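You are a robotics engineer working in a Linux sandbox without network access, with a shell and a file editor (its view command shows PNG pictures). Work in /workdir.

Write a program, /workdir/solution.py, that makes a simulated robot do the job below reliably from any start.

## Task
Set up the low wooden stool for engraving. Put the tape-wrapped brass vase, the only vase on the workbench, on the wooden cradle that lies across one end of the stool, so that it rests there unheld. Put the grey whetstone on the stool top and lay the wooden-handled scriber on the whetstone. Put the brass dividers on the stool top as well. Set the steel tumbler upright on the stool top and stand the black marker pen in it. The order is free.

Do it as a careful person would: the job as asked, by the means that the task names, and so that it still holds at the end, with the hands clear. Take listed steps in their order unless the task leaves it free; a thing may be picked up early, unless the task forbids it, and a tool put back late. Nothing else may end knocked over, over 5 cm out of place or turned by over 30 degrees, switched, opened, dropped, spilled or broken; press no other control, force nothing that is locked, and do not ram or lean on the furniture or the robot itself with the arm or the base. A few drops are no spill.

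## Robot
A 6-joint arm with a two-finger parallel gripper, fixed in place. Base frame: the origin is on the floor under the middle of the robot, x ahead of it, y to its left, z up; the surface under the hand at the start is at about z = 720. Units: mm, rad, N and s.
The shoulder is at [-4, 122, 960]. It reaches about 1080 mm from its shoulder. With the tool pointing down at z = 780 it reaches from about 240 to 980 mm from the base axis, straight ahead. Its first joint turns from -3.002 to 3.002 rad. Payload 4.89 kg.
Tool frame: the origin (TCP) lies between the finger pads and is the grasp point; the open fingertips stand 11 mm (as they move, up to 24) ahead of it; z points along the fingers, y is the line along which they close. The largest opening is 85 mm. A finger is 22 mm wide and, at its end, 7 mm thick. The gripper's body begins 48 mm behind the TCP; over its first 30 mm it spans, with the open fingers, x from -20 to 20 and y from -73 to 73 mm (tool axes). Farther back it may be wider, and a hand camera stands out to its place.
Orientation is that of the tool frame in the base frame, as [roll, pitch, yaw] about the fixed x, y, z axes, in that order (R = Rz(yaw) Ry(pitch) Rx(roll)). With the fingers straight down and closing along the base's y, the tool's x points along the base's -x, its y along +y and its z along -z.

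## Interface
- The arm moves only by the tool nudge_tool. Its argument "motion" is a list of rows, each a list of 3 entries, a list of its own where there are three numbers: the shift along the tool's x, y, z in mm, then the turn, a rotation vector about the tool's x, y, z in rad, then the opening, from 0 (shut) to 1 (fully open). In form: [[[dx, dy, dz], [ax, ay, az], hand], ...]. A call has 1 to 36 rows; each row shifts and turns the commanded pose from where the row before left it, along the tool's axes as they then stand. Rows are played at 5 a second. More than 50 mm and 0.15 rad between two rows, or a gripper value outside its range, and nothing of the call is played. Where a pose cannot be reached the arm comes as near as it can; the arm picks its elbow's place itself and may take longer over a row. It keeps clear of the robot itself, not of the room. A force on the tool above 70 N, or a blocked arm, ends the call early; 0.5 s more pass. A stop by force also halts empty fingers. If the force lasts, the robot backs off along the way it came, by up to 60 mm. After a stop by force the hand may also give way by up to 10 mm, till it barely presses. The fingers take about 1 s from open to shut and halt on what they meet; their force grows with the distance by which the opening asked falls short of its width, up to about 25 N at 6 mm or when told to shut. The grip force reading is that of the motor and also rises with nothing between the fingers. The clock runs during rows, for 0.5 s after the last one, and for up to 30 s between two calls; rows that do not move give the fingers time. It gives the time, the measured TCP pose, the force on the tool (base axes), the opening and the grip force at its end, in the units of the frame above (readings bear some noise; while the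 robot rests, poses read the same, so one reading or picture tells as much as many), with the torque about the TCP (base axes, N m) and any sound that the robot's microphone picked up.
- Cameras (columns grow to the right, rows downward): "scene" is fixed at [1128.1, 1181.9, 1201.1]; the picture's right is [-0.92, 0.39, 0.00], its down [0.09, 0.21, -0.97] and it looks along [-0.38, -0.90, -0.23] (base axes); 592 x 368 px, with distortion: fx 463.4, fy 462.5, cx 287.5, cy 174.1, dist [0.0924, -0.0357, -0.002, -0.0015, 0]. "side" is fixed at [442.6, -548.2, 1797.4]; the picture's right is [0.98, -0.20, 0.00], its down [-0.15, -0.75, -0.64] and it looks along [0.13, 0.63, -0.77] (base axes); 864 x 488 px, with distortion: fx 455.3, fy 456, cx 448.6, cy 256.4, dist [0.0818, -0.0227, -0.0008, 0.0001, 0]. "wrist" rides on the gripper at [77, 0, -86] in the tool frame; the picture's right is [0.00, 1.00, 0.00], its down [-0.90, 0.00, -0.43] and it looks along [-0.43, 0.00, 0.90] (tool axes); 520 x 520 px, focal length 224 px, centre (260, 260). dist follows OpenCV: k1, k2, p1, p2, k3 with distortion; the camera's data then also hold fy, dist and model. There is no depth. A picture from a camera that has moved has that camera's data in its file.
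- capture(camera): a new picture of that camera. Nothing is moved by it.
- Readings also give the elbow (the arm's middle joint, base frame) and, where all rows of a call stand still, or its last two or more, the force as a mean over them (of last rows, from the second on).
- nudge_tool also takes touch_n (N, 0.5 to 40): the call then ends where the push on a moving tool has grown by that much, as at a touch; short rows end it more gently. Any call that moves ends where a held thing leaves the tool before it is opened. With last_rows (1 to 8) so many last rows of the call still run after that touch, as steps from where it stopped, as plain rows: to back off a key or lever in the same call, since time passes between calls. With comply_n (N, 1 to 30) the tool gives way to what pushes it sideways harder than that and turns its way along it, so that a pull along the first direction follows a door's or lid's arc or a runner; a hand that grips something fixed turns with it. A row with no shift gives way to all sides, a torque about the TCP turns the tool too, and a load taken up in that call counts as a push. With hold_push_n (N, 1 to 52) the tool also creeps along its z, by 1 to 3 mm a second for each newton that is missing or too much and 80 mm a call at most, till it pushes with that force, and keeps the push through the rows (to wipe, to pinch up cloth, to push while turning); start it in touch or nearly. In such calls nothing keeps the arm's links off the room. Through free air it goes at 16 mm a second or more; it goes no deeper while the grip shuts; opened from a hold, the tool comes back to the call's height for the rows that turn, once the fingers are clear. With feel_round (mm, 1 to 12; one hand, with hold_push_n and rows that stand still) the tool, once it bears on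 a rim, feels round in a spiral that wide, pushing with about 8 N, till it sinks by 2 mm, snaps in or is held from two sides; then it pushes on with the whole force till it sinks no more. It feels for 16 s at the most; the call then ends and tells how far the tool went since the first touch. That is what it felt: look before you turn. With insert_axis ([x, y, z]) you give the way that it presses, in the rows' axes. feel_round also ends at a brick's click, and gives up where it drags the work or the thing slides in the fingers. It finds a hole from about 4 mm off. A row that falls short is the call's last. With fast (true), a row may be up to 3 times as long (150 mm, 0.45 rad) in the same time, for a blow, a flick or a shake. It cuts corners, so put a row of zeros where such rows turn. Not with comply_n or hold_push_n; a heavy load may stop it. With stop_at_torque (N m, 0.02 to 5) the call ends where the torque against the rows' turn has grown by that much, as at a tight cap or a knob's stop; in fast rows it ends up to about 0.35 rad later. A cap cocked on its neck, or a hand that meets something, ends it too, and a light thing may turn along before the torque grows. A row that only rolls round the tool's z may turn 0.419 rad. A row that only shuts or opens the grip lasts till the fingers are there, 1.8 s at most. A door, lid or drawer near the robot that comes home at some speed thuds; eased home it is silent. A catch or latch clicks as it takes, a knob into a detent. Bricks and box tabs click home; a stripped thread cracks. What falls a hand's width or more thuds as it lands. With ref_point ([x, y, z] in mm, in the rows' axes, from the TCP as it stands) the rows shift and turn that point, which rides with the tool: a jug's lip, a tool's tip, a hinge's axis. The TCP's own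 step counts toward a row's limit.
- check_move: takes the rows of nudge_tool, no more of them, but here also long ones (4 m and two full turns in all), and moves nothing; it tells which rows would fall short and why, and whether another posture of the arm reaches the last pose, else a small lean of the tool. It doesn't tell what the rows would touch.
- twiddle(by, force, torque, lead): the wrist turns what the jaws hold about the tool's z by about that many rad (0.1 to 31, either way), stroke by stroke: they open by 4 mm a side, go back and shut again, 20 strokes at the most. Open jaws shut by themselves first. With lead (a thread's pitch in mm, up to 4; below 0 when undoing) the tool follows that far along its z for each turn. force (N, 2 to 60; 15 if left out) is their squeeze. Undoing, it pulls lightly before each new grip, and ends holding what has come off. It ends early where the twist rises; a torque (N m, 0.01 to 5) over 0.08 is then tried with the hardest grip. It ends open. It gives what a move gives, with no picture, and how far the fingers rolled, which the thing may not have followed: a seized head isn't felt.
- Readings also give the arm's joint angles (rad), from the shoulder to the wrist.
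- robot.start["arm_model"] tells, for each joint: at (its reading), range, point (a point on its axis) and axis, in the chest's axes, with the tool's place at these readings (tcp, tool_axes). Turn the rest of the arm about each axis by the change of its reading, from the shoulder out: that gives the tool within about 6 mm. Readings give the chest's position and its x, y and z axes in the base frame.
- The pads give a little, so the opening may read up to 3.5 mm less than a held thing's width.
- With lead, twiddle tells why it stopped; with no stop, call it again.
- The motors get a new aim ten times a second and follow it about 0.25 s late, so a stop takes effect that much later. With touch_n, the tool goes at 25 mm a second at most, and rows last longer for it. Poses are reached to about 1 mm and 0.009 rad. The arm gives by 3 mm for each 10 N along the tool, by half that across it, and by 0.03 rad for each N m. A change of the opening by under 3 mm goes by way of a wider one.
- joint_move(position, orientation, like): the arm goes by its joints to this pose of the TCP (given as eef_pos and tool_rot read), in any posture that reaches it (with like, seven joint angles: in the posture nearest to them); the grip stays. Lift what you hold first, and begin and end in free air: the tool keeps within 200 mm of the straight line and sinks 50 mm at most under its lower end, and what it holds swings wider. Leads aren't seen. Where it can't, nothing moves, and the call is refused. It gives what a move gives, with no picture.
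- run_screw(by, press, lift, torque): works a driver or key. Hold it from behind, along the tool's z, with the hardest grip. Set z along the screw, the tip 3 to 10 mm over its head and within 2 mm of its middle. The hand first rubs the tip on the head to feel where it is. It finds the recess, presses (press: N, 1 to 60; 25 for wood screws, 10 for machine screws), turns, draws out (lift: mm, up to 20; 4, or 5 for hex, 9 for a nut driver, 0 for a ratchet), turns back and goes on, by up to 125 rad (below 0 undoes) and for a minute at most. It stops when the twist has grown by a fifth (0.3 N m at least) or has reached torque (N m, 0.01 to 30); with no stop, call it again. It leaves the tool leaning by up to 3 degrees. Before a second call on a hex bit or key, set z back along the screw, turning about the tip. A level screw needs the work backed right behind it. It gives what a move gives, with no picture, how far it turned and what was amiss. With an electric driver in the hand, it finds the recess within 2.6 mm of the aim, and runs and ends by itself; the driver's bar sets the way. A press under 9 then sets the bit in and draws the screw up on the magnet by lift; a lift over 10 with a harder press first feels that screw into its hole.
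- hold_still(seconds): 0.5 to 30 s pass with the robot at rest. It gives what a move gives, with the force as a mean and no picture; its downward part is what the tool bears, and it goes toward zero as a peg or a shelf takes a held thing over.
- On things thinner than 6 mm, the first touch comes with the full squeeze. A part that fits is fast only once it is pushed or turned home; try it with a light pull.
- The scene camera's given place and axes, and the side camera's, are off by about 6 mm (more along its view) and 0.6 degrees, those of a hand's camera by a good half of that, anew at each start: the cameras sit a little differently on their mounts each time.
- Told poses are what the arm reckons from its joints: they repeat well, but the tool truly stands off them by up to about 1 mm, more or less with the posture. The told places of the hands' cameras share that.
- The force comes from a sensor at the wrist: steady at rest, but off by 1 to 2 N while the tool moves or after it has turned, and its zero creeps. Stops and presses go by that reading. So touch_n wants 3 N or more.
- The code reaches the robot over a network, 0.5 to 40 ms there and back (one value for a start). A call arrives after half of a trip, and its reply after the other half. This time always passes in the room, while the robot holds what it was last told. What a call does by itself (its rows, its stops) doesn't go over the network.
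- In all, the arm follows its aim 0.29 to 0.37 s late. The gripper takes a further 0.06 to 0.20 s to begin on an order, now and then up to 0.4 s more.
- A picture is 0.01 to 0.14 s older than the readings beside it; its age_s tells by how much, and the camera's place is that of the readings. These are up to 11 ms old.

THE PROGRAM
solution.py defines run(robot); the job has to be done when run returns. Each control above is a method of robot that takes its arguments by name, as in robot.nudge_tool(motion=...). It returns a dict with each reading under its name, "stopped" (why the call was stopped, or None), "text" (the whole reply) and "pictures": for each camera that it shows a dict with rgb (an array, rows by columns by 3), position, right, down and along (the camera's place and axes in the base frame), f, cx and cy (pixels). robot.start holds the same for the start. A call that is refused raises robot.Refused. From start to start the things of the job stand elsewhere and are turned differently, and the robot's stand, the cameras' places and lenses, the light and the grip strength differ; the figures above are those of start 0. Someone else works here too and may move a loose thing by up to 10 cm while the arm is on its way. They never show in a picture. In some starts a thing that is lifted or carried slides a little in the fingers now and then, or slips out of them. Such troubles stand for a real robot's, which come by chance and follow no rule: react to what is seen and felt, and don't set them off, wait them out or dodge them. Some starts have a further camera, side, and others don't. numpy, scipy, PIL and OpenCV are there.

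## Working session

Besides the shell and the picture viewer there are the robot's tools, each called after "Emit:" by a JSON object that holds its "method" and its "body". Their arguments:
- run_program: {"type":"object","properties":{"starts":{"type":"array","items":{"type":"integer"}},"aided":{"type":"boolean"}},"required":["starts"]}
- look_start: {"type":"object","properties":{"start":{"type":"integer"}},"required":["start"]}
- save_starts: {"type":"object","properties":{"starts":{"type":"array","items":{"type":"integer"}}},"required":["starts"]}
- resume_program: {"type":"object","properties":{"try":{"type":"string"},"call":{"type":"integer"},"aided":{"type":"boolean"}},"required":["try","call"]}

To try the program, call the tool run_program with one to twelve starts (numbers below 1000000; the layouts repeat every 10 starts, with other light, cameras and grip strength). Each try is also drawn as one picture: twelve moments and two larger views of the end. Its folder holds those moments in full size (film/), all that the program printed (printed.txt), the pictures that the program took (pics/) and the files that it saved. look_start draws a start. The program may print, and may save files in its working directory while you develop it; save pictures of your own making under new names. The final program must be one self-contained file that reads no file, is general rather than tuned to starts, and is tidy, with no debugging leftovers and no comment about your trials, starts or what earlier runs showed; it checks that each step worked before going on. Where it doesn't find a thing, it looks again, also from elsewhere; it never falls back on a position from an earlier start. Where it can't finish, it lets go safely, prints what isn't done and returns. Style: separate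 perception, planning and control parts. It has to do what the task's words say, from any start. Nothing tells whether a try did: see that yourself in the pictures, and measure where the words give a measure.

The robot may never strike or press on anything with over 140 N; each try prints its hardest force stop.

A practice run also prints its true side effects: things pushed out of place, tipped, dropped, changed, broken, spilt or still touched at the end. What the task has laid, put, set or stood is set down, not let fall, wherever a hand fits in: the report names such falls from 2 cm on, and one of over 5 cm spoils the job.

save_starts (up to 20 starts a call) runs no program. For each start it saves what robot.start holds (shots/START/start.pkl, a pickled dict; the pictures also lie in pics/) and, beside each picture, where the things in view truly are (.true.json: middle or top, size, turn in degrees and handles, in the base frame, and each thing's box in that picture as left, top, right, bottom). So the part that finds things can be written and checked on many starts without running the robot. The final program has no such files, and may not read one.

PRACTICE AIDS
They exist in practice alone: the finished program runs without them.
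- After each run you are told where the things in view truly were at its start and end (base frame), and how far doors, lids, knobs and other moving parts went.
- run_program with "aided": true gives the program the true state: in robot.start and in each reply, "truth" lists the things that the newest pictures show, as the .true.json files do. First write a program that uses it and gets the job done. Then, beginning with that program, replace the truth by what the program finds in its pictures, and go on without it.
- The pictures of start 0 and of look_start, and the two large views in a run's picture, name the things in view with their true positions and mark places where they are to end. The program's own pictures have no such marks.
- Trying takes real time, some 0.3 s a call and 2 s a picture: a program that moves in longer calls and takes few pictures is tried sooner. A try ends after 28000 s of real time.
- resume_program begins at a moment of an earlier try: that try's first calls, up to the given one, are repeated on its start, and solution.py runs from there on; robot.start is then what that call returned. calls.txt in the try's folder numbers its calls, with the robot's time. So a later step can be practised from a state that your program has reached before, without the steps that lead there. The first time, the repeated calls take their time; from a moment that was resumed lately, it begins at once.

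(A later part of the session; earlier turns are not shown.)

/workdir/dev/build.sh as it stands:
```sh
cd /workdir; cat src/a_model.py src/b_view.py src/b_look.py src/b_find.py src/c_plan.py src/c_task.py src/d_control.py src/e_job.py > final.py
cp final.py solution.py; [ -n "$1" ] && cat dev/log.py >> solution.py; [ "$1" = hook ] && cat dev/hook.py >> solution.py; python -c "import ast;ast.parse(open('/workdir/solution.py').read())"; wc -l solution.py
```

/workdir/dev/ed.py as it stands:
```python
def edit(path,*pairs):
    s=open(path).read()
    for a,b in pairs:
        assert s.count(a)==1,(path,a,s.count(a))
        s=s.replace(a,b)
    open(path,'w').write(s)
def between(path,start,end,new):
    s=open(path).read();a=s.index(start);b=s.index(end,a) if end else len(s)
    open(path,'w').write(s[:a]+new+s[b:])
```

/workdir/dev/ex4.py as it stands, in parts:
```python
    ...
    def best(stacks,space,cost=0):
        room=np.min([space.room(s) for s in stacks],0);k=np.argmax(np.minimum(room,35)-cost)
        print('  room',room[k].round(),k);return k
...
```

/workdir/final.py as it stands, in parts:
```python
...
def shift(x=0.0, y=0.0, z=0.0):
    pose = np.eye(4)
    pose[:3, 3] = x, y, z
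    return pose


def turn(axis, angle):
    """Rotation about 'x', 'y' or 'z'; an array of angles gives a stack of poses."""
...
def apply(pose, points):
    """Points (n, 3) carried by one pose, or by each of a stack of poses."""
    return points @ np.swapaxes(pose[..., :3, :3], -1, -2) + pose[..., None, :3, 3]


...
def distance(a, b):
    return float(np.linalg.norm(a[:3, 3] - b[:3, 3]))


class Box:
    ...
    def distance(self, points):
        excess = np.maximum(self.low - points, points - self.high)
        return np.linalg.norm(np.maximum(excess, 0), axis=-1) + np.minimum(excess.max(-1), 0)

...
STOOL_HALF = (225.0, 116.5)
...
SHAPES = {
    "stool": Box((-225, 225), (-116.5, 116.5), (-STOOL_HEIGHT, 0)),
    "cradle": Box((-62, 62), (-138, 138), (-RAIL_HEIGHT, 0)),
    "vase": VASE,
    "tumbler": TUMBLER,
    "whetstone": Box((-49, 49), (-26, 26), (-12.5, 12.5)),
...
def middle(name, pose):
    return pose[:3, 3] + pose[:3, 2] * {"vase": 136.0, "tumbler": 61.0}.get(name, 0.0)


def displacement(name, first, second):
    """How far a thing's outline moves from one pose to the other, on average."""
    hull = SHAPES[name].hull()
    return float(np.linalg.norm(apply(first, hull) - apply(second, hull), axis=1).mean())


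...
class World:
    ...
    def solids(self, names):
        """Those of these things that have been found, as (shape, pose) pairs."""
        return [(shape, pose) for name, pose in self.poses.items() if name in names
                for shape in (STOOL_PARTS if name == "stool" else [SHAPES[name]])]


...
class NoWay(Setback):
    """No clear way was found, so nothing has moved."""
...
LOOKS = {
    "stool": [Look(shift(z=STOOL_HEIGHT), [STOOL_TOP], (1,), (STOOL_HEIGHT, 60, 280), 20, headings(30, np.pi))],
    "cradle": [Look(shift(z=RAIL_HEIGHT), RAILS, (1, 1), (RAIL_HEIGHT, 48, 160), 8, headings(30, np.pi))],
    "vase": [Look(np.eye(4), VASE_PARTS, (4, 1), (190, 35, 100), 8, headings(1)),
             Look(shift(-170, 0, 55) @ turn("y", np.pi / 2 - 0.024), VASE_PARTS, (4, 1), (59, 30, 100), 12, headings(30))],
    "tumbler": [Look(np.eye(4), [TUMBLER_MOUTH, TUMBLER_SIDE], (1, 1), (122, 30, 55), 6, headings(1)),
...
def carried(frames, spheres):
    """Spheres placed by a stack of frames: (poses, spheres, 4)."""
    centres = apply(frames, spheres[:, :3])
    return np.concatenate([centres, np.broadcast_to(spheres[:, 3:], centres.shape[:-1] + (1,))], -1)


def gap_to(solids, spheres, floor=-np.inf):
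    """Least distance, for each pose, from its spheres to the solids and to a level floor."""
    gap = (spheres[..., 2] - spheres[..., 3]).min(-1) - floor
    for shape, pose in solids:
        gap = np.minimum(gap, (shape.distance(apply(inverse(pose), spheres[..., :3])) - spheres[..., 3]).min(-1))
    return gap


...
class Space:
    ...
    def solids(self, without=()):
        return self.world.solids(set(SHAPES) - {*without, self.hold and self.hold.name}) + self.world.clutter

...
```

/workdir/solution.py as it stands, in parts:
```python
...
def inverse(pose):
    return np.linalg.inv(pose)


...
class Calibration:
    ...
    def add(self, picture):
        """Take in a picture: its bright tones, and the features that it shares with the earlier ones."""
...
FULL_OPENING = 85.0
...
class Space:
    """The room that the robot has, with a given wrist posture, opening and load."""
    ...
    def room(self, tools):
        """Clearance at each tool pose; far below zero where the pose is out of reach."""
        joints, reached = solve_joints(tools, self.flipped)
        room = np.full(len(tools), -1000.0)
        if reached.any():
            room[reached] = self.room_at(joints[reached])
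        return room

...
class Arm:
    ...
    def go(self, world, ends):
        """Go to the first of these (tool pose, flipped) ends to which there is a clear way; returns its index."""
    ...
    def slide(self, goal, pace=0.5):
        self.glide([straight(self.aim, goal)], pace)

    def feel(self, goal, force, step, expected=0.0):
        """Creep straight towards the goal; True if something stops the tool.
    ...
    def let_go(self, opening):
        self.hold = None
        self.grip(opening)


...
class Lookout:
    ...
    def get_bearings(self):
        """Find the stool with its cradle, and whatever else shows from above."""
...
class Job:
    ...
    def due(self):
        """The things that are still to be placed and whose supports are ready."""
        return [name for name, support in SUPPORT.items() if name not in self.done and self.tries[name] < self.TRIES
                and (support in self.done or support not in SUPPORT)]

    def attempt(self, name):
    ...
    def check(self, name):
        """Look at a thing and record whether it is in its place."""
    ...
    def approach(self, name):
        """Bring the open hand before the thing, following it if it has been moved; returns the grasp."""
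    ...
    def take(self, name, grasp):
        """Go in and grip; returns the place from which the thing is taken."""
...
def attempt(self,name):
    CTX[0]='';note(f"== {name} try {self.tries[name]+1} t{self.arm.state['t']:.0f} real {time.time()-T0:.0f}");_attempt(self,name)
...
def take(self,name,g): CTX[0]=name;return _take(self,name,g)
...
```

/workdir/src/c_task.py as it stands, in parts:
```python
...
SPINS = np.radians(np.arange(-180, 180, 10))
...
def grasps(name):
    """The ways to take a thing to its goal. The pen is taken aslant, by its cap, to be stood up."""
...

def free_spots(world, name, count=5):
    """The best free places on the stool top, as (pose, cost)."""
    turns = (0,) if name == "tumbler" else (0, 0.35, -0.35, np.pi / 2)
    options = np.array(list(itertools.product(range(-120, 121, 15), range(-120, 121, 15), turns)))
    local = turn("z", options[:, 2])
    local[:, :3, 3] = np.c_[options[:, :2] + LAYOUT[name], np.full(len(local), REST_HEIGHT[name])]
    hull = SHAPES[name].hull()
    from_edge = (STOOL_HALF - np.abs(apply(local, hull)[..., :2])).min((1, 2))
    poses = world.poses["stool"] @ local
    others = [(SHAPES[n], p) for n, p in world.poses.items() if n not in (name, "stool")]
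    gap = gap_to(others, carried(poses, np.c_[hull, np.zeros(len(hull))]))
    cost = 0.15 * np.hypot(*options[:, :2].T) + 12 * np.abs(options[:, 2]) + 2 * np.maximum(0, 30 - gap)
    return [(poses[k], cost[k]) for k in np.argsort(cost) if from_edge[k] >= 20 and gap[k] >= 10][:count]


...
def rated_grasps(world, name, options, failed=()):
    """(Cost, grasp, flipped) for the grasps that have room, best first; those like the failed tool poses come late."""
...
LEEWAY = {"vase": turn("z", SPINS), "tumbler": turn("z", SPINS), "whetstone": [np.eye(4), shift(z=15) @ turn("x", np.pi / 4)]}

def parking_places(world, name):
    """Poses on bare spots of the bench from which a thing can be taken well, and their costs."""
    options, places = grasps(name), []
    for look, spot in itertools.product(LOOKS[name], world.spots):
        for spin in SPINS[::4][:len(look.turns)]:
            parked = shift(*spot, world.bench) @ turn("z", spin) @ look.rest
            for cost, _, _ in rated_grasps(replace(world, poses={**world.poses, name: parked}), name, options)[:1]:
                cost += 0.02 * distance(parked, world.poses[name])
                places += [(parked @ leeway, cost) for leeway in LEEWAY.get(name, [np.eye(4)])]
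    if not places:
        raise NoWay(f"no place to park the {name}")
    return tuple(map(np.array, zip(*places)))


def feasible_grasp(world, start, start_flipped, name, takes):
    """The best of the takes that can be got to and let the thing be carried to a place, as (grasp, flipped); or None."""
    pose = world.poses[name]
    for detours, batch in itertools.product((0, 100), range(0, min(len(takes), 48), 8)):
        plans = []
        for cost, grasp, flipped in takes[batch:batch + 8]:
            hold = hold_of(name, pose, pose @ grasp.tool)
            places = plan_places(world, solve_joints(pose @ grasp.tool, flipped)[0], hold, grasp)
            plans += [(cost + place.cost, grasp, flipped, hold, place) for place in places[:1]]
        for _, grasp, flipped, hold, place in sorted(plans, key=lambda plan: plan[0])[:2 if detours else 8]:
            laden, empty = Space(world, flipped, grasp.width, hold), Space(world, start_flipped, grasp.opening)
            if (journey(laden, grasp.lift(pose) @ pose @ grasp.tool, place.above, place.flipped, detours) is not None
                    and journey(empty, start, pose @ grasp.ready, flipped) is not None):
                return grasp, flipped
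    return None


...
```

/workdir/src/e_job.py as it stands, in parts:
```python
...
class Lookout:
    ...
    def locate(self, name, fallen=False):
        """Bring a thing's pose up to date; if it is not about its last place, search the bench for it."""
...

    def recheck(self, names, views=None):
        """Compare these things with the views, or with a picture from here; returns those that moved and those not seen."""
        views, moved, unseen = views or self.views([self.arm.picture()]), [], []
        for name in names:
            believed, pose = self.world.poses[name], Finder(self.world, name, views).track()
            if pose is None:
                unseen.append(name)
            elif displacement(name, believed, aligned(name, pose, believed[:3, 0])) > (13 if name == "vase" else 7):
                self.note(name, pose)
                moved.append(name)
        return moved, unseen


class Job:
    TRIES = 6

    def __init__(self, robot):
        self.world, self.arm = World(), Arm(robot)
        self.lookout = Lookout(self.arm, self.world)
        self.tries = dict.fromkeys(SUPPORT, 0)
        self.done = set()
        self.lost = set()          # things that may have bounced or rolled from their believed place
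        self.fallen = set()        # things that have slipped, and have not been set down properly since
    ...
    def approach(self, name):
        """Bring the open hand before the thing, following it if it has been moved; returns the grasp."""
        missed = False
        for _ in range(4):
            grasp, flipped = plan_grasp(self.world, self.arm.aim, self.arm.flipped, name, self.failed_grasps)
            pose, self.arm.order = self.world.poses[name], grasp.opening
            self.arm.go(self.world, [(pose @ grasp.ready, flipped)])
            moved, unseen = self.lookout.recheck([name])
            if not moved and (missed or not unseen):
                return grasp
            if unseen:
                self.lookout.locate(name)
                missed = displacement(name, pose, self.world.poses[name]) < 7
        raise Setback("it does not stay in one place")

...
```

View /workdir/runs/025_start32/film.png

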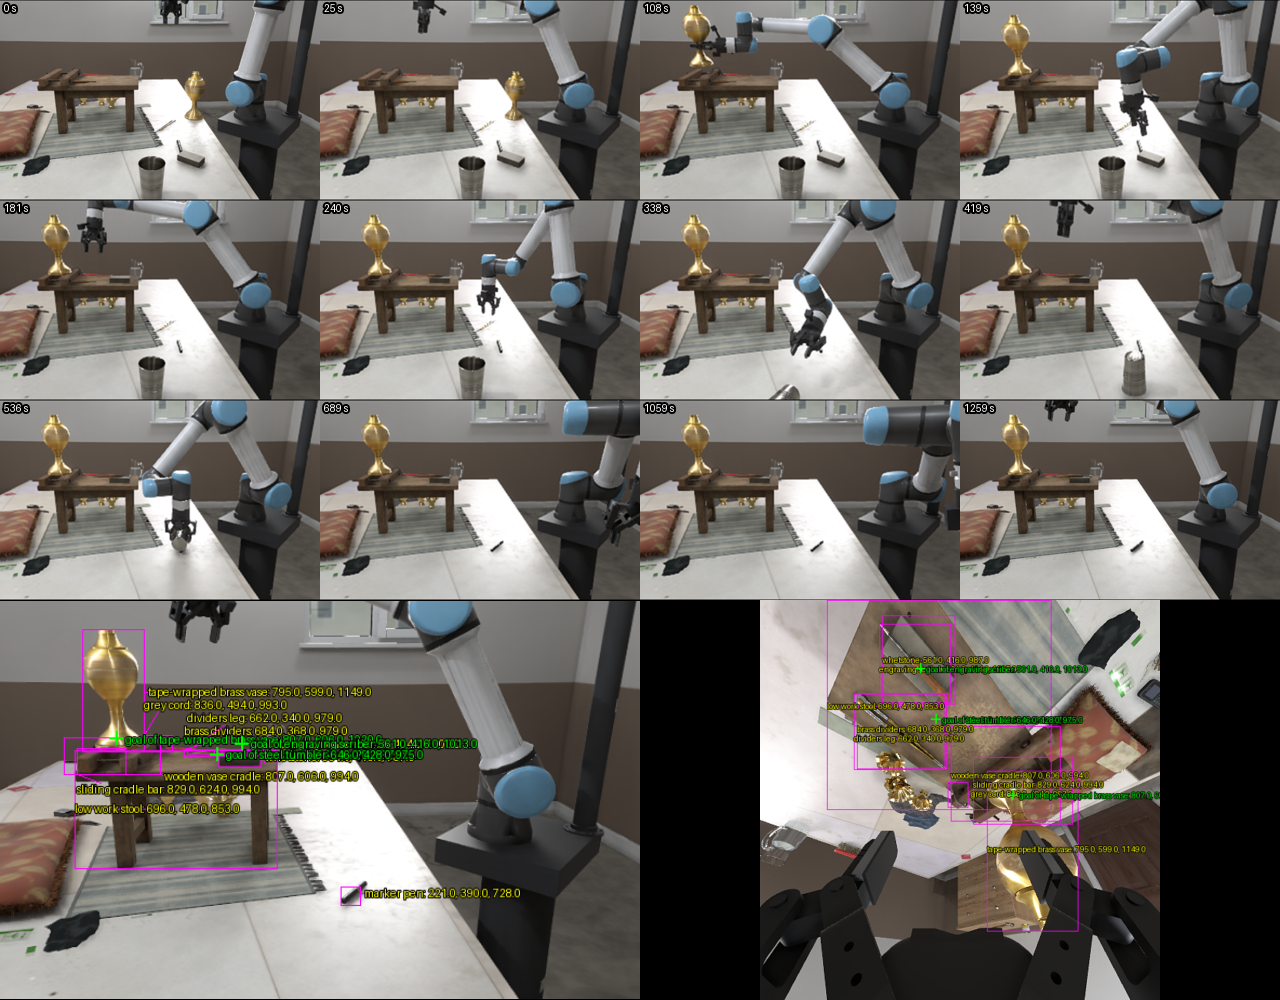

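```bash
cd /workdir && export OMP_NUM_THREADS=1 OPENBLAS_NUM_THREADS=1 && cat > dev/e8.py <<'EOF'
from ed import *
between('src/c_task.py','def parking_places(','def feasible_grasp(','''def parking_places(world, name):
    """Poses on bare spots of the bench from which a thing can be taken well, and their costs; its usual way of resting is best."""
    options, places = grasps(name), []
    for (rank, look), spot in itertools.product(enumerate(LOOKS[name]), world.spots):
        poses = shift(*spot, world.bench) @ turn("z", SPINS[::4][:len(look.turns)]) @ look.rest
        for parked in poses[elbow_room(world, name, poses, set(SHAPES)) > 35]:
            for cost, _, _ in rated_grasps(replace(world, poses={**world.poses, name: parked}), name, options)[:1]:
                cost += 60 * rank + 0.02 * distance(parked, world.poses[name])
                places += [(parked @ leeway, cost) for leeway in LEEWAY.get(name, [np.eye(4)])]
    if not places:
        raise NoWay(f"no place to park the {name}")
    return tuple(map(np.array, zip(*places)))


''')
edit('src/c_task.py',
('''def free_spots(world, name, count=5):''','''def elbow_room(world, name, poses, others):
    """How far a thing in each of these poses is from the nearest of the others."""
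    hull = SHAPES[name].hull()
    return gap_to(world.solids(others - {name}) + world.clutter, carried(poses, np.c_[hull, np.zeros(len(hull))]))


def free_spots(world, name, count=5):'''),
('''    hull = SHAPES[name].hull()
    from_edge = (STOOL_HALF - np.abs(apply(local, hull)[..., :2])).min((1, 2))
    poses = world.poses["stool"] @ local
    others = [(SHAPES[n], p) for n, p in world.poses.items() if n not in (name, "stool")]
    gap = gap_to(others, carried(poses, np.c_[hull, np.zeros(len(hull))]))
''','''    from_edge = (STOOL_HALF - np.abs(apply(local, SHAPES[name].hull())[..., :2])).min((1, 2))
    poses = world.poses["stool"] @ local
    gap = elbow_room(world, name, poses, set(SHAPES) - {"stool"})
'''))
EOF
PYTHONPATH=dev python dev/e8.py && bash dev/build.sh log && cp final.py /tmp/f0.py && (timeout 560 python dev/fake.py /tmp/f0.py 0 20 > /tmp/a.txt & timeout 560 python dev/fake.py /tmp/f0.py 20 40 > /tmp/b.txt; wait; cat /tmp/a.txt /tmp/b.txt | grep -c OK;  grep -h "FAIL\|FALL\|UNRE" /tmp/a.txt /tmp/b.txt| cut -c1-330)
```

```text
1800 solution.py
36
```

```bash
cd /workdir && cat /tmp/a.txt /tmp/b.txt | cut -c1-60 | tr '\n' ';' | cut -c1-2600
```

```text
0 OK  50s t319 slip tumbler k2 at [204. 755. 781.] h-40 | tu;1 OK  18s t245 moved scriber [832. 214. 981.];2 OK  27s t286 moved vase [635. -12. 856.] | slip tumbler k1;3 OK  57s t316 moved vase [507. 172. 856.] | slip tumbler k2;4 OK  19s t260 moved scriber [806. 344. 981.] | slip divider;5 OK  32s t296 slip vase k1 at [ 408. -415.  778.] h134 | va;6 OK  25s t280 moved vase [341. -13. 856.] | slip pen k0 at ;7 OK  15s t240 ;8 OK  21s t266 moved dividers [ 427. -181.  724.] | pen: put;9 OK  59s t291 slip tumbler k2 at [ 863.  278. 1036.] h-177 ;10 OK  58s t305 moved whetstone [ 98. 463. 732.] | slip tumb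;11 OK  20s t268 slip dividers k0 at [679.  76. 724.] h33 | d;12 OK  22s t244 moved pen [287. 528. 728.];13 OK  26s t282 slip vase k1 at [ 398. -349.  778.] h18 | va;14 OK  17s t259 moved pen [472. 354. 728.] | slip pen k0 at ;15 OK  19s t282 slip vase k1 at [ 270. -349.  778.] h-12 | v;16 OK  25s t267 moved tumbler [613. 707. 781.] | slip pen k0;17 OK  24s t279 moved vase [ 452. -394.  856.] | slip tumble;20 OK  24s t253 moved vase [ 302. -247.  856.] | slip divide;21 OK  18s t241 moved scriber [777.  37. 981.];22 OK  32s t295 slip tumbler k1 at [ 28. 752. 756.] h141 | t;23 OK  29s t302 moved whetstone [509. 133. 732.] | slip scri;24 OK  21s t247 moved whetstone [320. 617. 732.] | slip pen ;25 OK  41s t328 moved whetstone [205. 629. 732.] | slip tumb;26 OK  47s t303 moved whetstone [150. 245. 732.] | slip tumb;27 OK  48s t320 moved tumbler [470. 544. 781.] | slip tumble;28 OK  40s t306 slip vase k0 at [ 464. -400.  856.] h166 | v;29 OK  21s t257 slip dividers k0 at [ 466. -477.  979.] h167;30 OK  27s t258 slip pen k0 at [311. 539. 728.] h-74 | pen: ;31 OK  54s t296 moved dividers [419. 104. 724.] | slip tumbl;32 OK  24s t296 slip scriber k0 at [ 711. -254.  726.] h-68 ;33 OK  18s t255 moved vase [ 230. -445.  856.] | slip scribe;34 OK  24s t303 slip vase k1 at [ 588.  -86. 1033.] h53 | va;35 OK  19s t259 slip dividers k0 at [622. 104. 979.] h-140 |;36 OK  36s t267 moved dividers [433.   7. 724.] | slip pen k;37 OK  28s t257 slip scriber k0 at [754. 231. 981.] h104 | s;
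```

Emit:
{"method": "resume_program", "body": {"try": "024_start32", "call": 163, "aided": true}}

```text
start 32: the program ran to its end; ended at 531 s after 76 calls; force stops 0; side effects: tumbler tipped; picture: runs/026_start32/film.png
truly, at the start (base frame, mm): tape-wrapped brass vase middle [377.0, 13.0, 856.0], turned 61.0 degrees; wooden vase cradle middle [807.0, 606.0, 994.0], turned 135.0 degrees; whetstone middle [110.0, 445.0, 732.0], turned 95.0 degrees; stool top top [646.0, 428.0, 975.0], turned 135.0 degrees; engraving scriber middle [666.0, 541.0, 980.0], turned -125.0 degrees; brass dividers middle [413.0, 232.0, 726.0], turned 100.0 degrees; steel tumbler middle [80.0, 709.0, 781.0], turned 118.0 degrees; marker pen middle [209.0, 383.0, 728.0], turned -135.0 degrees
truly, at the end (base frame, mm): tape-wrapped brass vase middle [795.0, 599.0, 1149.0], turned -74.0 degrees; wooden vase cradle middle [807.0, 606.0, 994.0], turned 135.0 degrees; whetstone middle [561.0, 416.0, 987.0], turned 135.0 degrees; stool top top [646.0, 428.0, 975.0], turned 135.0 degrees; engraving scriber middle [561.0, 414.0, 1005.0], turned -135.0 degrees; brass dividers middle [684.0, 368.0, 979.0], turned 45.0 degrees; steel tumbler middle [56.0, 626.0, 781.0], turned -24.0 degrees; marker pen middle [209.0, 383.0, 728.0], turned -135.0 degrees; dividers leg middle [662.0, 340.0, 979.0], turned to -0.0 degrees (shut 0.0, open 70.0); grey cord middle [836.0, 494.0, 993.0]; low work stool middle [696.0, 478.0, 853.0], turned 135.0 degrees; sliding cradle bar middle [829.0, 624.0, 994.0], slid to 0.0 (shut 0.0, open 35.0)
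truly, parts that move: dividers leg turns from 0 (shut) to 70 (open) degrees: -0 at the start, -0 to -0 on the way, -0 at the end; sliding cradle bar slides from 0 (shut) to 35 (open) mm: 0 at the start, 0 to 0 on the way, 0 at the end
tumbler: no place to park the tumbler
tumbler: no place to park the tumbler
tumbler: no place to park the tumbler
tumbler: no place to park the tumbler
tumbler: no place to park the tumbler
tumbler: no place to park the tumbler
Not done: the tumbler is not on the stool; the pen is not in the tumbler
```

```bash
cd /workdir && cat > dev/e9.py <<'EOF'
from ed import *
edit('src/c_task.py',
('''    options, places = grasps(name), []
    for (rank, look), spot in itertools.product(enumerate(LOOKS[name]), world.spots):
''','''    options, places = grasps(name), []
    for (rank, look), spot in itertools.product(enumerate(LOOKS[name]), [*world.spots, middle(name, world.poses[name])[:2]]):
'''))
EOF
PYTHONPATH=dev python dev/e9.py && bash dev/build.sh log
```

```text
1800 solution.py
```

Emit:
{"method": "resume_program", "body": {"try": "024_start32", "call": 163, "aided": true}}

```text
start 32: the program ran to its end; ended at 707 s after 134 calls; force stops 0; side effects: none; picture: runs/027_start32/film.png
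truly, at the start (base frame, mm): tape-wrapped brass vase middle [377.0, 13.0, 856.0], turned 61.0 degrees; wooden vase cradle middle [807.0, 606.0, 994.0], turned 135.0 degrees; whetstone middle [110.0, 445.0, 732.0], turned 95.0 degrees; stool top top [646.0, 428.0, 975.0], turned 135.0 degrees; engraving scriber middle [666.0, 541.0, 980.0], turned -125.0 degrees; brass dividers middle [413.0, 232.0, 726.0], turned 100.0 degrees; steel tumbler middle [80.0, 709.0, 781.0], turned 118.0 degrees; marker pen middle [209.0, 383.0, 728.0], turned -135.0 degrees
truly, at the end (base frame, mm): tape-wrapped brass vase middle [795.0, 599.0, 1149.0], turned -74.0 degrees; wooden vase cradle middle [807.0, 606.0, 994.0], turned 135.0 degrees; whetstone middle [561.0, 416.0, 987.0], turned 135.0 degrees; stool top top [646.0, 428.0, 975.0], turned 135.0 degrees; engraving scriber middle [561.0, 414.0, 1005.0], turned -135.0 degrees; brass dividers middle [684.0, 368.0, 979.0], turned 45.0 degrees; steel tumbler middle [672.0, 475.0, 1036.0], turned -8.0 degrees; marker pen middle [681.0, 482.0, 1025.0], turned 12.0 degrees; marker cap middle [692.0, 487.0, 1062.0], turned 12.0 degrees; dividers leg middle [662.0, 340.0, 979.0], turned to 0.0 degrees (shut 0.0, open 70.0); grey cord middle [836.0, 494.0, 993.0]; low work stool middle [696.0, 478.0, 853.0], turned 135.0 degrees; sliding cradle bar middle [829.0, 624.0, 994.0], slid to 0.0 (shut 0.0, open 35.0)
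truly, parts that move: dividers leg turns from 0 (shut) to 70 (open) degrees: -0 at the start, -0 to -0 on the way, 0 at the end; sliding cradle bar slides from 0 (shut) to 35 (open) mm: 0 at the start, 0 to 0 on the way, 0 at the end
tumbler: put down elsewhere, to be taken anew
tumbler: it does not stay in one place
tumbler: it slipped out of the fingers
The stool is set up.
```

```bash
cd /workdir && sed -n '/== tumbler try 1/,$p' runs/027_start32/out.txt | cut -c1-200 | head -70
```

```text
== tumbler try 1 t481 real 175
    find tumbler pic22 n2 r168 score 0.41 [ 52.8 624.4 783.5] up -1.0 err [-3.2 -1.6  2.5] tilt 180 2s
    go 0 [ 81.2 542.4 794.9] z [-0.3  0.9 -0. ] flip t506 13s
    track tumbler pic23 n1 near 0.37 far 0.37 [ 55.3 624.9 781. ] up -1.0 err [-0.7 -1.1  0. ] tilt 180
    grasp cost 0 open 85.0 z [-0.3  0.9 -0. ] q [ 0.8  0.7  2.4  1.5 -0.5 -0. ] 20s
    feel False off [1.2 0.3 0.5] F [0.5, 0.0, -0.4] w 85.3
    grip 0 -> 68.0 at [ 54.1 624.5 795. ]
    go 0 [ 60.6 615.7 825. ] z [-0.1  0.1 -1. ]  t528 15s
    feel False off [-0.4  0.3  0.6] F [0.6, 0.3, -0.6] w 68.0
    feel True off [ 0.1 -0.  12.9] F [0.0, 0.0, 0.7] w 68.0
    grip 85.0 -> 85.3 at [ 61.  615.9 756.6]
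>>> tumbler: put down elsewhere, to be taken anew
== tumbler try 2 t538 real 237
      !! truth moved tumbler [ 56. 626. 781.] [ 54. 630. 757.] tilt 86
    find tumbler pic25 n2 r168 score 0.38 [ 52.6 629.4 756.2] up 0.1 err [-1.4 -0.6 -0.8] tilt 86 2s
    track tumbler pic26 n1 near 0.31 far 0.32 [ 45.2 624.9 761.2] up 0.1 err [-8.8 -5.1  4.2] tilt 86 BAD
    track tumbler pic27 n1 near 0.32 far 0.41 [ 53.7 628.7 756.2] up 0.1 err [-0.3 -1.3 -0.8] tilt 86
    track tumbler pic28 n1 near 0.33 far 0.33 [ 44.  629.9 761.2] up 0.1 err [-10.   -0.1   4.2] tilt 86 BAD
    track tumbler pic29 n1 near 0.33 far 0.33 [ 52.1 633.2 758.7] up 0.1 err [-1.9  3.2  1.7] tilt 86
>>> tumbler: it does not stay in one place
    feel False off [ 0.   0.  -0.2] F [-0.2, -0.3, -0.1] w 85.3
== tumbler try 3 t567 real 278
    find tumbler pic31 n2 r168 score 0.41 [ 53.2 629.6 756.2] up 0.1 err [-0.8 -0.4 -0.8] tilt 86 1s
    track tumbler pic32 n1 near 0.38 far 0.38 [ 53.2 628.4 758.7] up 0.1 err [-0.8 -1.6  1.7] tilt 86
    grasp cost 7 open 85.0 z [ 0.2 -0.2 -1. ] q [1.5 0.6 1.5 2.  1.8 2.2] 6s
    feel False off [0.4 0.4 0.3] F [-0.1, -0.3, 0.3] w 85.3
    grip 0 -> 68.8 at [ 65.9 619.6 757.1]
    play raised it slipped out of the fingers [ 58.2 625.6 962.4] w 0.0
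    go raised it slipped out of the fingers [ 58.2 625.6 962.4] w 0.0
>>> tumbler: it slipped out of the fingers
    feel False off [-0.2  0.3 -0.1] F [0.0, 0.2, 0.0] w 40.0
== tumbler try 4 t590 real 303
      !! truth moved tumbler [ 54. 630. 757.] [100. 710. 757.] tilt 86
    find tumbler pic34 n2 r325 score 0.32 [ 96.4 703.5 756.2] up 0.1 err [-3.6 -6.5 -0.8] tilt 86 2s
    find tumbler pic36 n2 r168 score 0.46 [ 99.7 709.3 756.2] up 0.1 err [-0.3 -0.7 -0.8] tilt 86 1s
    track tumbler pic37 n1 near 0.41 far 0.41 [ 99.9 708.9 756.2] up 0.1 err [-0.1 -1.1 -0.8] tilt 86
    grasp cost 0 open 85.0 z [ 0.1 -0.1 -1. ] q [1.4 0.7 1.3 1.9 1.7 2.3] 7s
    feel False off [0.4 0.6 0.2] F [-0.1, 0.8, 0.2] w 85.0
    grip 0 -> 68.0 at [112.1 694.8 753.1]
    go 0 [ 674.5  477.4 1090. ] z [ 0.4  0.9 -0.3] flip t631 18s
    in hand off [0.1 0.3 0.3] tilt 0 w 68.0
    track whetstone pic38 n1 near 0.00 far 0.00 None
    track scriber pic38 n1 near 0.00 far 0.00 None
    track dividers pic38 n1 near 0.00 far 0.04 None
    feel False off [ 0.1  0.2 -1.5] F [-0.1, 0.0, -0.7] w 68.0
    feel True off [ 0.1  0.1 12.1] F [0.2, 0.8, 0.5] w 68.0
    grip 85.0 -> 85.0 at [ 673.8  477.9 1016.8]
    find tumbler pic40 n2 r168 score 0.47 [ 671.3  476.4 1036. ] up 1.0 err [-1.7  0.4  0. ] tilt 0 2s
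== pen try 1 t654 real 378
    find pen pic42 n2 r168 score 0.65 [211.6 378.5 730. ] up 1.0 err [ 2.6 -4.5  2. ] tilt 89 0s
    track pen pic43 n1 near 0.70 far 0.70 [210.6 380.2 727.5] up 1.0 err [ 1.6 -2.8 -0.5] tilt 89
    grasp cost 0.0 open 42 z [-0.5  0.5 -0.7] q [0.3 0.2 2.5 2.2 0.9 0.9] 5s
    feel True off [-0.   0.3  9.3] F [0.6, -0.8, 0.4] w 42.5
    grip 0 -> 17.6 at [249.3 340.  745.8]
    go 0 [ 669.3  473.8 1227.2] z [ 0.5  0.4 -0.8]  t690 15s
    in hand off [ 0.6 -2.4  5.5] tilt 9 w 17.6
    track tumbler pic44 n1 near 0.40 far 0.40 [ 671.1  475.4 1038.5] up 1.0 err [-1.9 -0.6  2.5] tilt 0
    feel False off [ 0.1 -0.4 -0.7] F [-0.3, 0.0, -0.3] w 17.6
    feel True off [ 0.4 -0.1  6.9] F [-0.2, 0.4, 0.8] w 17.6
    grip 32 -> 32.4 at [ 668.7  473.5 1088.4]
    track vase pic46 n2 near 0.46 far 0.46 [ 794.   597.8 1149. ] up 1.0 err [-1.  -1.2  0. ] tilt 0
    track whetstone pic46 n2 near 0.69 far 0.69 [561.  415.2 987.5] up 1.0 err [-0.  -0.8  0.5] tilt 0
    track scriber pic46 n2 near 0.57 far 0.57 [ 561.6  414.7 1006. ] up 1.0 err [0.6 0.7 1. ] tilt 2
    track dividers pic46 n2 near 0.62 far 0.62 [683.5 368.  979. ] up 1.0 err [-0.5  0.   0. ] tilt 0
    track tumbler pic46 n2 near 0.43 far 0.43 [ 671.9  476.  1036. ] up 1.0 err [-0.1  1.   0. ] tilt 0
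>>> The stool is set up.
end real 445 t 707.0 {'stool': array([690.8, 475.3, 975. ]), 'cradle': array([ 795.4,  584.9, 1013. ]), 'vase': array([ 794.5,  598.7, 1149. ]), 'tumbler': array([ 671.3,  476.4, 1036. ]), 'whetstone'
```

```bash
cd /workdir && for d in runs/01[4-9]* runs/020* runs/024* runs/027*; do s=$(grep -h "slipped" $d/printed.txt | cut -d: -f1 | tr '\n' ' '); w=$(grep -h "in hand off" $d/out.txt 2>/dev/null| awk '{print $NF}' | tr '\n' ' '); echo "$(basename $d): $s"; done; grep -h -B3 "play raised it slipped" runs/01[89]*/out.txt runs/020*/out.txt runs/024*/out.txt | grep "grip 0\|play raised" | cut -c1-120
```

```text
014_start0: 
014_start1: 
014_start2: 
014_start7: 
015_start15: 
015_start3: 
015_start6: 
015_start8: 
016_start10: 
016_start12: 
016_start14: 
016_start9: 
017_start20: 
018_start20: 
018_start25: dividers 
019_start21: 
019_start22: 
019_start23: pen 
019_start24: 
019_start26: scriber 
019_start27: 
019_start28: 
019_start29: dividers 
020_start1: dividers tumbler pen 
020_start15: dividers tumbler 
020_start31: 
020_start38: whetstone 
020_start7: 
020_start8: 
024_start32: dividers tumbler tumbler 
024_start40: 
024_start41: tumbler 
024_start42: 
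024_start43: whetstone 
024_start44: 
027_start32: tumbler 
    grip 0 -> 18.3 at [392.7 260.9 745.3]
    play raised it slipped out of the fingers [ 441.   251.1 1070.3] w 0.0
    grip 0 -> 17.7 at [368.7 418.8 747.3]
    play raised it slipped out of the fingers [368.5 418.8 914.7] w 0.0
    grip 0 -> 12.0 at [ 862.   -87.6 1002.4]
    play raised it slipped out of the fingers [ 861.7  -86.8 1047.3] w 0.0
    grip 0 -> 18.5 at [221.8 408.7 745.2]
    play raised it slipped out of the fingers [ 715.5  121.4 1044.3] w 0.0
    grip 0 -> 16.7 at [267.6 237.3 747.1]
    play raised it slipped out of the fingers [267.8 237.  791.9] w 0.0
    grip 0 -> 68.4 at [579.1 803.9 761.9]
    play raised it slipped out of the fingers [690.5 674.3 896.5] w 0.0
    grip 0 -> 17.5 at [365.  416.9 746.6]
    play raised it slipped out of the fingers [365.  416.6 791.3] w 0.0
    play raised it slipped out of the fingers [ 675.1  124.3 1043. ] w 0.0
    grip 0 -> 67.3 at [559.2 727.3 761. ]
    play raised it slipped out of the fingers [663.  611.7 920.8] w 0.0
    grip 0 -> 52.0 at [379.1 260.1 744.6]
    play raised it slipped out of the fingers [378.2 259.8 942.9] w 0.0
    grip 0 -> 18.4 at [415.5 210.9 744.8]
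    play raised it slipped out of the fingers [415.1 211.1 789.2] w 0.0
    grip 0 -> 68.4 at [ 77.7 709.6 761.5]
    play raised it slipped out of the fingers [ 77.5 708.8 806.3] w 0.0
    grip 0 -> 68.0 at [ 51.4 769.3 753.9]
    play raised it slipped out of the fingers [ 266.1  543.9 1121.3] w 0.0
    grip 0 -> 66.8 at [544.5 866.6 760.2]
    play raised it slipped out of the fingers [ 767.   525.2 1045.8] w 0.0
    grip 0 -> 52.0 at [265.4 512.1 746.4]
    play raised it slipped out of the fingers [265.9 512.8 999.6] w 0.0
```

```bash
cd /workdir && cat > dev/e10.py <<'EOF'
from ed import *
edit('src/e_job.py',
('''        missed = False
''','''        confirmed = False  # whether a closer look has just borne out the believed pose against the view from here
'''),
('''            moved, unseen = self.lookout.recheck([name])
            if not moved and (missed or not unseen):
                return grasp
            if unseen:
                self.lookout.locate(name)
                missed = displacement(name, pose, self.world.poses[name]) < 7
''','''            moved, unseen = self.lookout.recheck([name], leeway=2 if confirmed else 1)
            if not moved and (confirmed or not unseen):
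                return grasp
            self.lookout.locate(name)
            confirmed = displacement(name, pose, self.world.poses[name]) < 7
'''),
("def recheck(self, names, views=None):","def recheck(self, names, views=None, leeway=1):"),
('> (13 if name == "vase" else 7):','> leeway * (13 if name == "vase" else 7):'),
("TRIES = 6","TRIES = 8"))
EOF
PYTHONPATH=dev python dev/e10.py && bash dev/build.sh log; grep -H -B2 "truth moved" runs/01[4-9]*/out.txt runs/020*/out.txt runs/024*/out.txt | grep -v "^--" | grep "truth moved\|==\|>>>" | cut -c6-130
```

```text
1799 solution.py
018_start25/out.txt-== dividers try 2 t242 real 416
018_start25/out.txt:      !! truth moved dividers [394. 281. 724.] [412. 276. 724.] tilt 0
019_start22/out.txt-== dividers try 2 t244 real 595
019_start22/out.txt:      !! truth moved dividers [413. 232. 726.] [379. 176. 724.] tilt 0
019_start23/out.txt-== pen try 2 t347 real 745
019_start23/out.txt:      !! truth moved pen [369. 473. 728.] [379. 448. 728.] tilt 89
019_start26/out.txt-== scriber try 2 t204 real 541
019_start26/out.txt:      !! truth moved scriber [853. -88. 980.] [854. -98. 980.] tilt 90
019_start28/out.txt-== vase try 2 t112 real 414
019_start28/out.txt:      !! truth moved vase [452.  11. 856.] [ 988.  253. 1149.] tilt 0
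019_start29/out.txt-== dividers try 2 t252 real 618
019_start29/out.txt:      !! truth moved dividers [233. 391. 724.] [698. 120. 979.] tilt 0
019_start29/out.txt:      !! truth moved tumbler [437. 792. 781.] [480. 854. 781.] tilt 0
020_start1/out.txt:      !! truth moved tumbler [543. 864. 781.] [578. 802. 781.] tilt 0
020_start1/out.txt-== tumbler try 2 t339 real 845
020_start1/out.txt:      !! truth moved tumbler [578. 802. 781.] [659. 733. 781.] tilt 0
020_start1/out.txt-== pen try 2 t451 real 1011
020_start1/out.txt:      !! truth moved pen [369. 473. 728.] [348. 475. 728.] tilt 89
020_start15/out.txt:      !! truth moved tumbler [596. 648. 781.] [556. 723. 781.] tilt 0
020_start15/out.txt-== tumbler try 2 t319 real 818
020_start15/out.txt:      !! truth moved tumbler [556. 723. 781.] [634. 686. 781.] tilt 0
020_start7/out.txt-== tumbler try 2 t344 real 793
020_start7/out.txt:      !! truth moved tumbler [ 772.  210. 1053.] [620. 665. 781.] tilt 0
024_start32/out.txt-== tumbler try 2 t338 real 706
024_start32/out.txt:      !! truth moved tumbler [ 80. 709. 781.] [ 47. 788. 757.] tilt 86
024_start32/out.txt-== tumbler try 3 t381 real 763
024_start32/out.txt:      !! truth moved tumbler [ 47. 788. 757.] [ 56. 626. 781.] tilt 180
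024_start40/out.txt-== dividers try 2 t247 real 570
024_start40/out.txt:      !! truth moved dividers [401. 105. 724.] [351.  66. 724.] tilt 0
024_start41/out.txt-== tumbler try 2 t303 real 631
024_start41/out.txt:      !! truth moved tumbler [543. 864. 781.] [721. 478. 759.] tilt 84
024_start41/out.txt->>> tumbler: put down elsewhere, to be taken anew
024_start41/out.txt-== tumbler try 3 t358 real 708
024_start41/out.txt:      !! truth moved tumbler [721. 478. 759.] [377. 383. 756.] tilt 86
024_start43/out.txt-== scriber try 2 t240 real 564
024_start43/out.txt:      !! truth moved scriber [803. 262. 980.] [769. 214. 980.] tilt 2
024_start44/out.txt-== whetstone try 2 t153 real 412
024_start44/out.txt:      !! truth moved whetstone [340. 458. 732.] [345. 555. 732.] tilt 0
```

```bash
cd /workdir && cat > dev/hook2.py <<'EOF'

# practice prelude: stand the whetstone on its long edge, then do only whetstone and scriber
def _edge_run(self):
    w,arm=self.world,self.arm
    self.lookout.get_bearings();self.done.update(('vase','dividers','tumbler','pen'))
    self.check('whetstone');P=w.poses['whetstone'].copy();g=self.approach('whetstone');o=self.take('whetstone',g);arm.slide(o.above,0.3)
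    ends=[]
    for fl in(True,False):
        for sp in SPINS[::2]:
            for s in(1,-1):
                T=shift(P[0,3],P[1,3],720+75)@turn('z',sp)@turn('x',s*np.radians(80))@inverse(arm.hold.pose)
                r=min(Space(w,fl,60,arm.hold).room(T[None])[0],Space(w,fl,60,arm.hold,touching=()).room((shift(z=-35)@T)[None])[0],Space(w,fl,60,touching=('whetstone',)).room((shift(z=-35)@T@shift(z=-70))[None])[0])
                if r>8: ends.append((-r,T,fl))
    ends=[e[1:] for e in sorted(ends,key=lambda e:e[0])]
    arm.go(w,ends);arm.feel(shift(z=-60)@arm.aim,3,2,expected=60);arm.slide(shift(z=5)@arm.aim);arm.let_go(58);arm.slide(arm.aim@shift(z=-70),1.0);arm.slide(shift(z=100)@arm.aim)
    arm.order=FULL_OPENING;w.poses['whetstone']=P;self.lost.add('whetstone')
    while self.due(): self.attempt(self.due()[0])
Job.run=_edge_run
EOF
bash dev/build.sh log; cat dev/hook2.py >> solution.py
```

```text
1799 solution.py
```

Emit:
{"method": "run_program", "body": {"starts": [40,44], "aided": true}}

```text
start 40: the program ran to its end; ended at 200 s after 85 calls; force stops 0; side effects: none; picture: runs/028_start40/film.png
truly, at the start (base frame, mm): tape-wrapped brass vase middle [374.0, -169.0, 856.0], turned -136.0 degrees; wooden vase cradle middle [999.0, 158.0, 994.0], turned 90.0 degrees; whetstone middle [404.0, 274.0, 732.0], turned 59.0 degrees; stool top top [760.0, 146.0, 975.0], turned 90.0 degrees; engraving scriber middle [853.0, 212.0, 980.0], turned -170.0 degrees; brass dividers middle [401.0, 105.0, 724.0], turned -16.0 degrees; steel tumbler middle [772.0, 630.0, 781.0], turned -57.0 degrees; marker pen middle [419.0, 423.0, 728.0], turned -180.0 degrees
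truly, at the end (base frame, mm): tape-wrapped brass vase middle [374.0, -169.0, 856.0], turned -136.0 degrees; wooden vase cradle middle [999.0, 158.0, 994.0], turned 90.0 degrees; whetstone middle [690.0, 195.0, 987.0], turned -90.0 degrees; stool top top [760.0, 146.0, 975.0], turned 90.0 degrees; engraving scriber middle [689.0, 195.0, 1005.0], turned -179.0 degrees; brass dividers middle [401.0, 105.0, 724.0], turned -16.0 degrees; steel tumbler middle [772.0, 630.0, 781.0], turned -57.0 degrees; marker pen middle [419.0, 423.0, 728.0], turned -180.0 degrees; low work stool middle [830.0, 146.0, 853.0], turned 90.0 degrees; grey cord middle [940.0, 59.0, 993.0]; sliding cradle bar middle [1027.0, 156.0, 994.0], slid to 0.0 (shut 0.0, open 35.0)
truly, parts that move: dividers leg turns from 0 (shut) to 70 (open) degrees: 0 at the start, 0 to 0 on the way, 0 at the end; sliding cradle bar slides from 0 (shut) to 35 (open) mm: -0 at the start, -0 to -0 on the way, 0 at the end
The stool is set up.

start 44: the program ran to its end; ended at 216 s after 98 calls; force stops 0; side effects: none; picture: runs/028_start44/film.png
truly, at the start (base frame, mm): tape-wrapped brass vase middle [459.0, -156.0, 856.0], turned 114.0 degrees; wooden vase cradle middle [999.0, 208.0, 994.0], turned 90.0 degrees; whetstone middle [340.0, 458.0, 732.0], turned 103.0 degrees; stool top top [760.0, 196.0, 975.0], turned 90.0 degrees; engraving scriber middle [853.0, 262.0, 980.0], turned -170.0 degrees; brass dividers middle [366.0, 127.0, 724.0], turned -18.0 degrees; steel tumbler middle [705.0, 586.0, 781.0], turned -157.0 degrees; marker pen middle [419.0, 473.0, 728.0], turned -180.0 degrees
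truly, at the end (base frame, mm): tape-wrapped brass vase middle [459.0, -156.0, 856.0], turned 114.0 degrees; wooden vase cradle middle [999.0, 208.0, 994.0], turned 90.0 degrees; whetstone middle [690.0, 246.0, 987.0], turned 91.0 degrees; stool top top [760.0, 196.0, 975.0], turned 90.0 degrees; engraving scriber middle [688.0, 246.0, 1005.0], turned -179.0 degrees; brass dividers middle [366.0, 127.0, 724.0], turned -18.0 degrees; steel tumbler middle [705.0, 586.0, 781.0], turned -157.0 degrees; marker pen middle [419.0, 473.0, 728.0], turned -180.0 degrees; low work stool middle [830.0, 196.0, 853.0], turned 90.0 degrees; grey cord middle [940.0, 109.0, 993.0]; sliding cradle bar middle [1027.0, 206.0, 994.0], slid to 0.0 (shut 0.0, open 35.0)
truly, parts that move: dividers leg turns from 0 (shut) to 70 (open) degrees: 0 at the start, 0 to 0 on the way, 0 at the end; sliding cradle bar slides from 0 (shut) to 35 (open) mm: -0 at the start, -0 to -0 on the way, 0 at the end
scriber: the fingers did not close on it properly
The stool is set up.
```

```bash
cd /workdir && for s in 40 44; do sed -n '9,26p' runs/028_start$s/out.txt | cut -c1-170; echo; done
```

```text
    go 0 [446.9 310.7 874.9] z [-0.1 -0.1 -1. ]  t61 24s
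    find whetstone pic12 n2 r168 score 0.62 [402.2 273.5 732.5] up 1.0 err [-1.8 -0.5  0.5] tilt 0 1s
    track whetstone pic13 n1 near 0.58 far 0.58 [401.8 273.3 732.5] up 1.0 err [-2.2 -0.7  0.5] tilt 0
    grasp cost 0.0 open 82 z [ 0. -0. -1.] q [0.4 0.2 2.3 2.6 1.6 0.9] 6s
    feel False off [ 0.3  0.4 -0.2] F [0.4, 0.1, -0.5] w 82.2
    grip 0 -> 52.1 at [402.5 273.9 745.3]
    go 1 [390.4 271.7 796.4] z [ 1.   0.2 -0.2] flip t93 18s
    feel True off [-0.1 -0.4 37.5] F [0.7, -0.4, -1.2] w 52.1
    grip 58 -> 58.4 at [390.  271.5 778. ]
== whetstone try 1 t103 real 210
    go 0 [374.2 325.8 983.2] z [ 0.1 -0.2 -1. ]  t115 9s
      !! truth moved whetstone [404. 274. 732.] [432. 280. 732.] tilt 0
    find whetstone pic15 n2 r325 score 0.67 [430.2 278.8 732.5] up 1.0 err [-1.8 -1.2  0.5] tilt 0 1s
    find whetstone pic17 n2 r168 score 0.68 [430.6 278.3 732.5] up 1.0 err [-1.4 -1.7  0.5] tilt 0 0s
    track whetstone pic18 n1 near 0.66 far 0.66 [430.3 278.  732.5] up 1.0 err [-1.7 -2.   0.5] tilt 0
    grasp cost 0.0 open 82 z [-0.  0. -1.] q [ 0.3  0.3  2.2  2.5  1.6 -1.3] 6s
    feel False off [ 0.2  0.1 -1. ] F [0.7, 0.3, 0.1] w 82.2
    grip 0 -> 52.1 at [431.  278.4 744.6]

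    go 0 [365.6 507.8 873.5] z [-0.1 -0.2 -1. ]  t62 22s
    find whetstone pic12 n2 r168 score 0.56 [338.4 457.9 732.5] up 1.0 err [-1.6 -0.1  0.5] tilt 0 1s
    track whetstone pic13 n1 near 0.50 far 0.50 [338.8 457.7 732.5] up 1.0 err [-1.2 -0.3  0.5] tilt 0
    grasp cost 0.0 open 82 z [ 0. -0. -1.] q [0.8 0.4 2.  2.4 1.6 0.5] 7s
    feel False off [-1.2  0.  -0.6] F [0.3, 0.1, -0.6] w 82.3
    grip 0 -> 52.0 at [337.6 457.8 744.9]
    go 0 [337.7 470.6 797.6] z [-0.  -1.  -0.2]  t82 5s
    feel True off [ 0.5 -0.2 35.2] F [-0.2, 0.2, -2.4] w 52.0
    grip 58 -> 58.8 at [338.1 470.6 777.4]
== whetstone try 1 t92 real 197
      !! truth moved whetstone [340. 458. 732.] [327. 486. 732.] tilt 0
    find whetstone pic15 n2 r325 score 0.60 [324.4 485.2 732.5] up 1.0 err [-2.6 -0.8  0.5] tilt 0 1s
    find whetstone pic17 n2 r168 score 0.58 [325.8 485.1 732.5] up 1.0 err [-1.2 -0.9  0.5] tilt 0 0s
    track whetstone pic18 n1 near 0.49 far 0.49 [325.7 484.8 732.5] up 1.0 err [-1.3 -1.2  0.5] tilt 0
    grasp cost 0.0 open 82 z [ 0.  0. -1.] q [0.8 0.4 2.  2.4 1.6 1.3] 6s
    feel False off [ 0.   0.4 -0.5] F [-0.1, -0.8, 0.4] w 82.3
    grip 0 -> 52.0 at [325.7 485.6 745.1]
    go 0 [ 690.   246.4 1043.1] z [-0.  0. -1.]  t124 8s
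```

```bash
cd /workdir && sed -i 's/np.radians(80)/np.radians(86)/; s/arm.slide(shift(z=5)@arm.aim);arm.let_go(58);arm.slide(arm.aim@shift(z=-70),1.0)/arm.slide(shift(z=1)@arm.aim);arm.let_go(55);arm.slide(arm.aim@shift(z=-70),0.1)/; s/if r>8/if r>2/' dev/hook2.py && bash dev/build.sh log; cat dev/hook2.py >> solution.py
```

```text
1799 solution.py
```

Emit:
{"method": "run_program", "body": {"starts": [40], "aided": true}}

```text
start 40: the program ran to its end; ended at 81 s after 32 calls; force stops 0; side effects: whetstone was dropped, not set down; whetstone was let fall 10 cm into its place; picture: runs/029_start40/film.png
truly, at the start (base frame, mm): tape-wrapped brass vase middle [374.0, -169.0, 856.0], turned -136.0 degrees; wooden vase cradle middle [999.0, 158.0, 994.0], turned 90.0 degrees; whetstone middle [404.0, 274.0, 732.0], turned 59.0 degrees; stool top top [760.0, 146.0, 975.0], turned 90.0 degrees; engraving scriber middle [853.0, 212.0, 980.0], turned -170.0 degrees; brass dividers middle [401.0, 105.0, 724.0], turned -16.0 degrees; steel tumbler middle [772.0, 630.0, 781.0], turned -57.0 degrees; marker pen middle [419.0, 423.0, 728.0], turned -180.0 degrees
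truly, at the end (base frame, mm): tape-wrapped brass vase middle [374.0, -169.0, 856.0], turned -136.0 degrees; wooden vase cradle middle [999.0, 158.0, 994.0], turned 90.0 degrees; whetstone middle [403.0, 277.0, 732.0], turned 51.0 degrees; stool top top [760.0, 146.0, 975.0], turned 90.0 degrees; engraving scriber middle [853.0, 212.0, 980.0], turned -170.0 degrees; brass dividers middle [401.0, 105.0, 724.0], turned -16.0 degrees; steel tumbler middle [772.0, 630.0, 781.0], turned -57.0 degrees; marker pen middle [419.0, 423.0, 728.0], turned -180.0 degrees; marker cap middle [419.0, 384.0, 728.0], turned 180.0 degrees; dividers leg middle [367.0, 110.0, 724.0], turned to 0.0 degrees (shut 0.0, open 70.0); low work stool middle [830.0, 146.0, 853.0], turned 90.0 degrees
truly, parts that move: dividers leg turns from 0 (shut) to 70 (open) degrees: 0 at the start, 0 to 0 on the way, 0 at the end; sliding cradle bar slides from 0 (shut) to 35 (open) mm: -0 at the start, -0 to -0 on the way, -0 at the end
it slipped out of the fingers
Not done: the whetstone is not on the stool; the scriber is not on the whetstone
```

```bash
cd /workdir && sed -n '13,40p' runs/029_start40/out.txt | cut -c1-170
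```

```text
    feel False off [-0.4 -0.4  0.1] F [-0.2, -0.3, 0.0] w 82.2
    grip 0 -> 52.1 at [401.9 273.6 745.6]
    play raised it slipped out of the fingers [403.2 274.4 873. ] w 0.0
    go raised it slipped out of the fingers [403.2 274.4 873. ] w 0.0
>>> it slipped out of the fingers
>>> Not done: the whetstone is not on the stool; the scriber is not on the whetstone
end real 185 t 81.3 {'stool': array([823.5, 146. , 975. ]), 'cradle': array([ 975.5,  158.1, 1013. ]), 'vase': array([ 372. , -169.1,  858.5]), 'tumbler': array([768.6, 6
```

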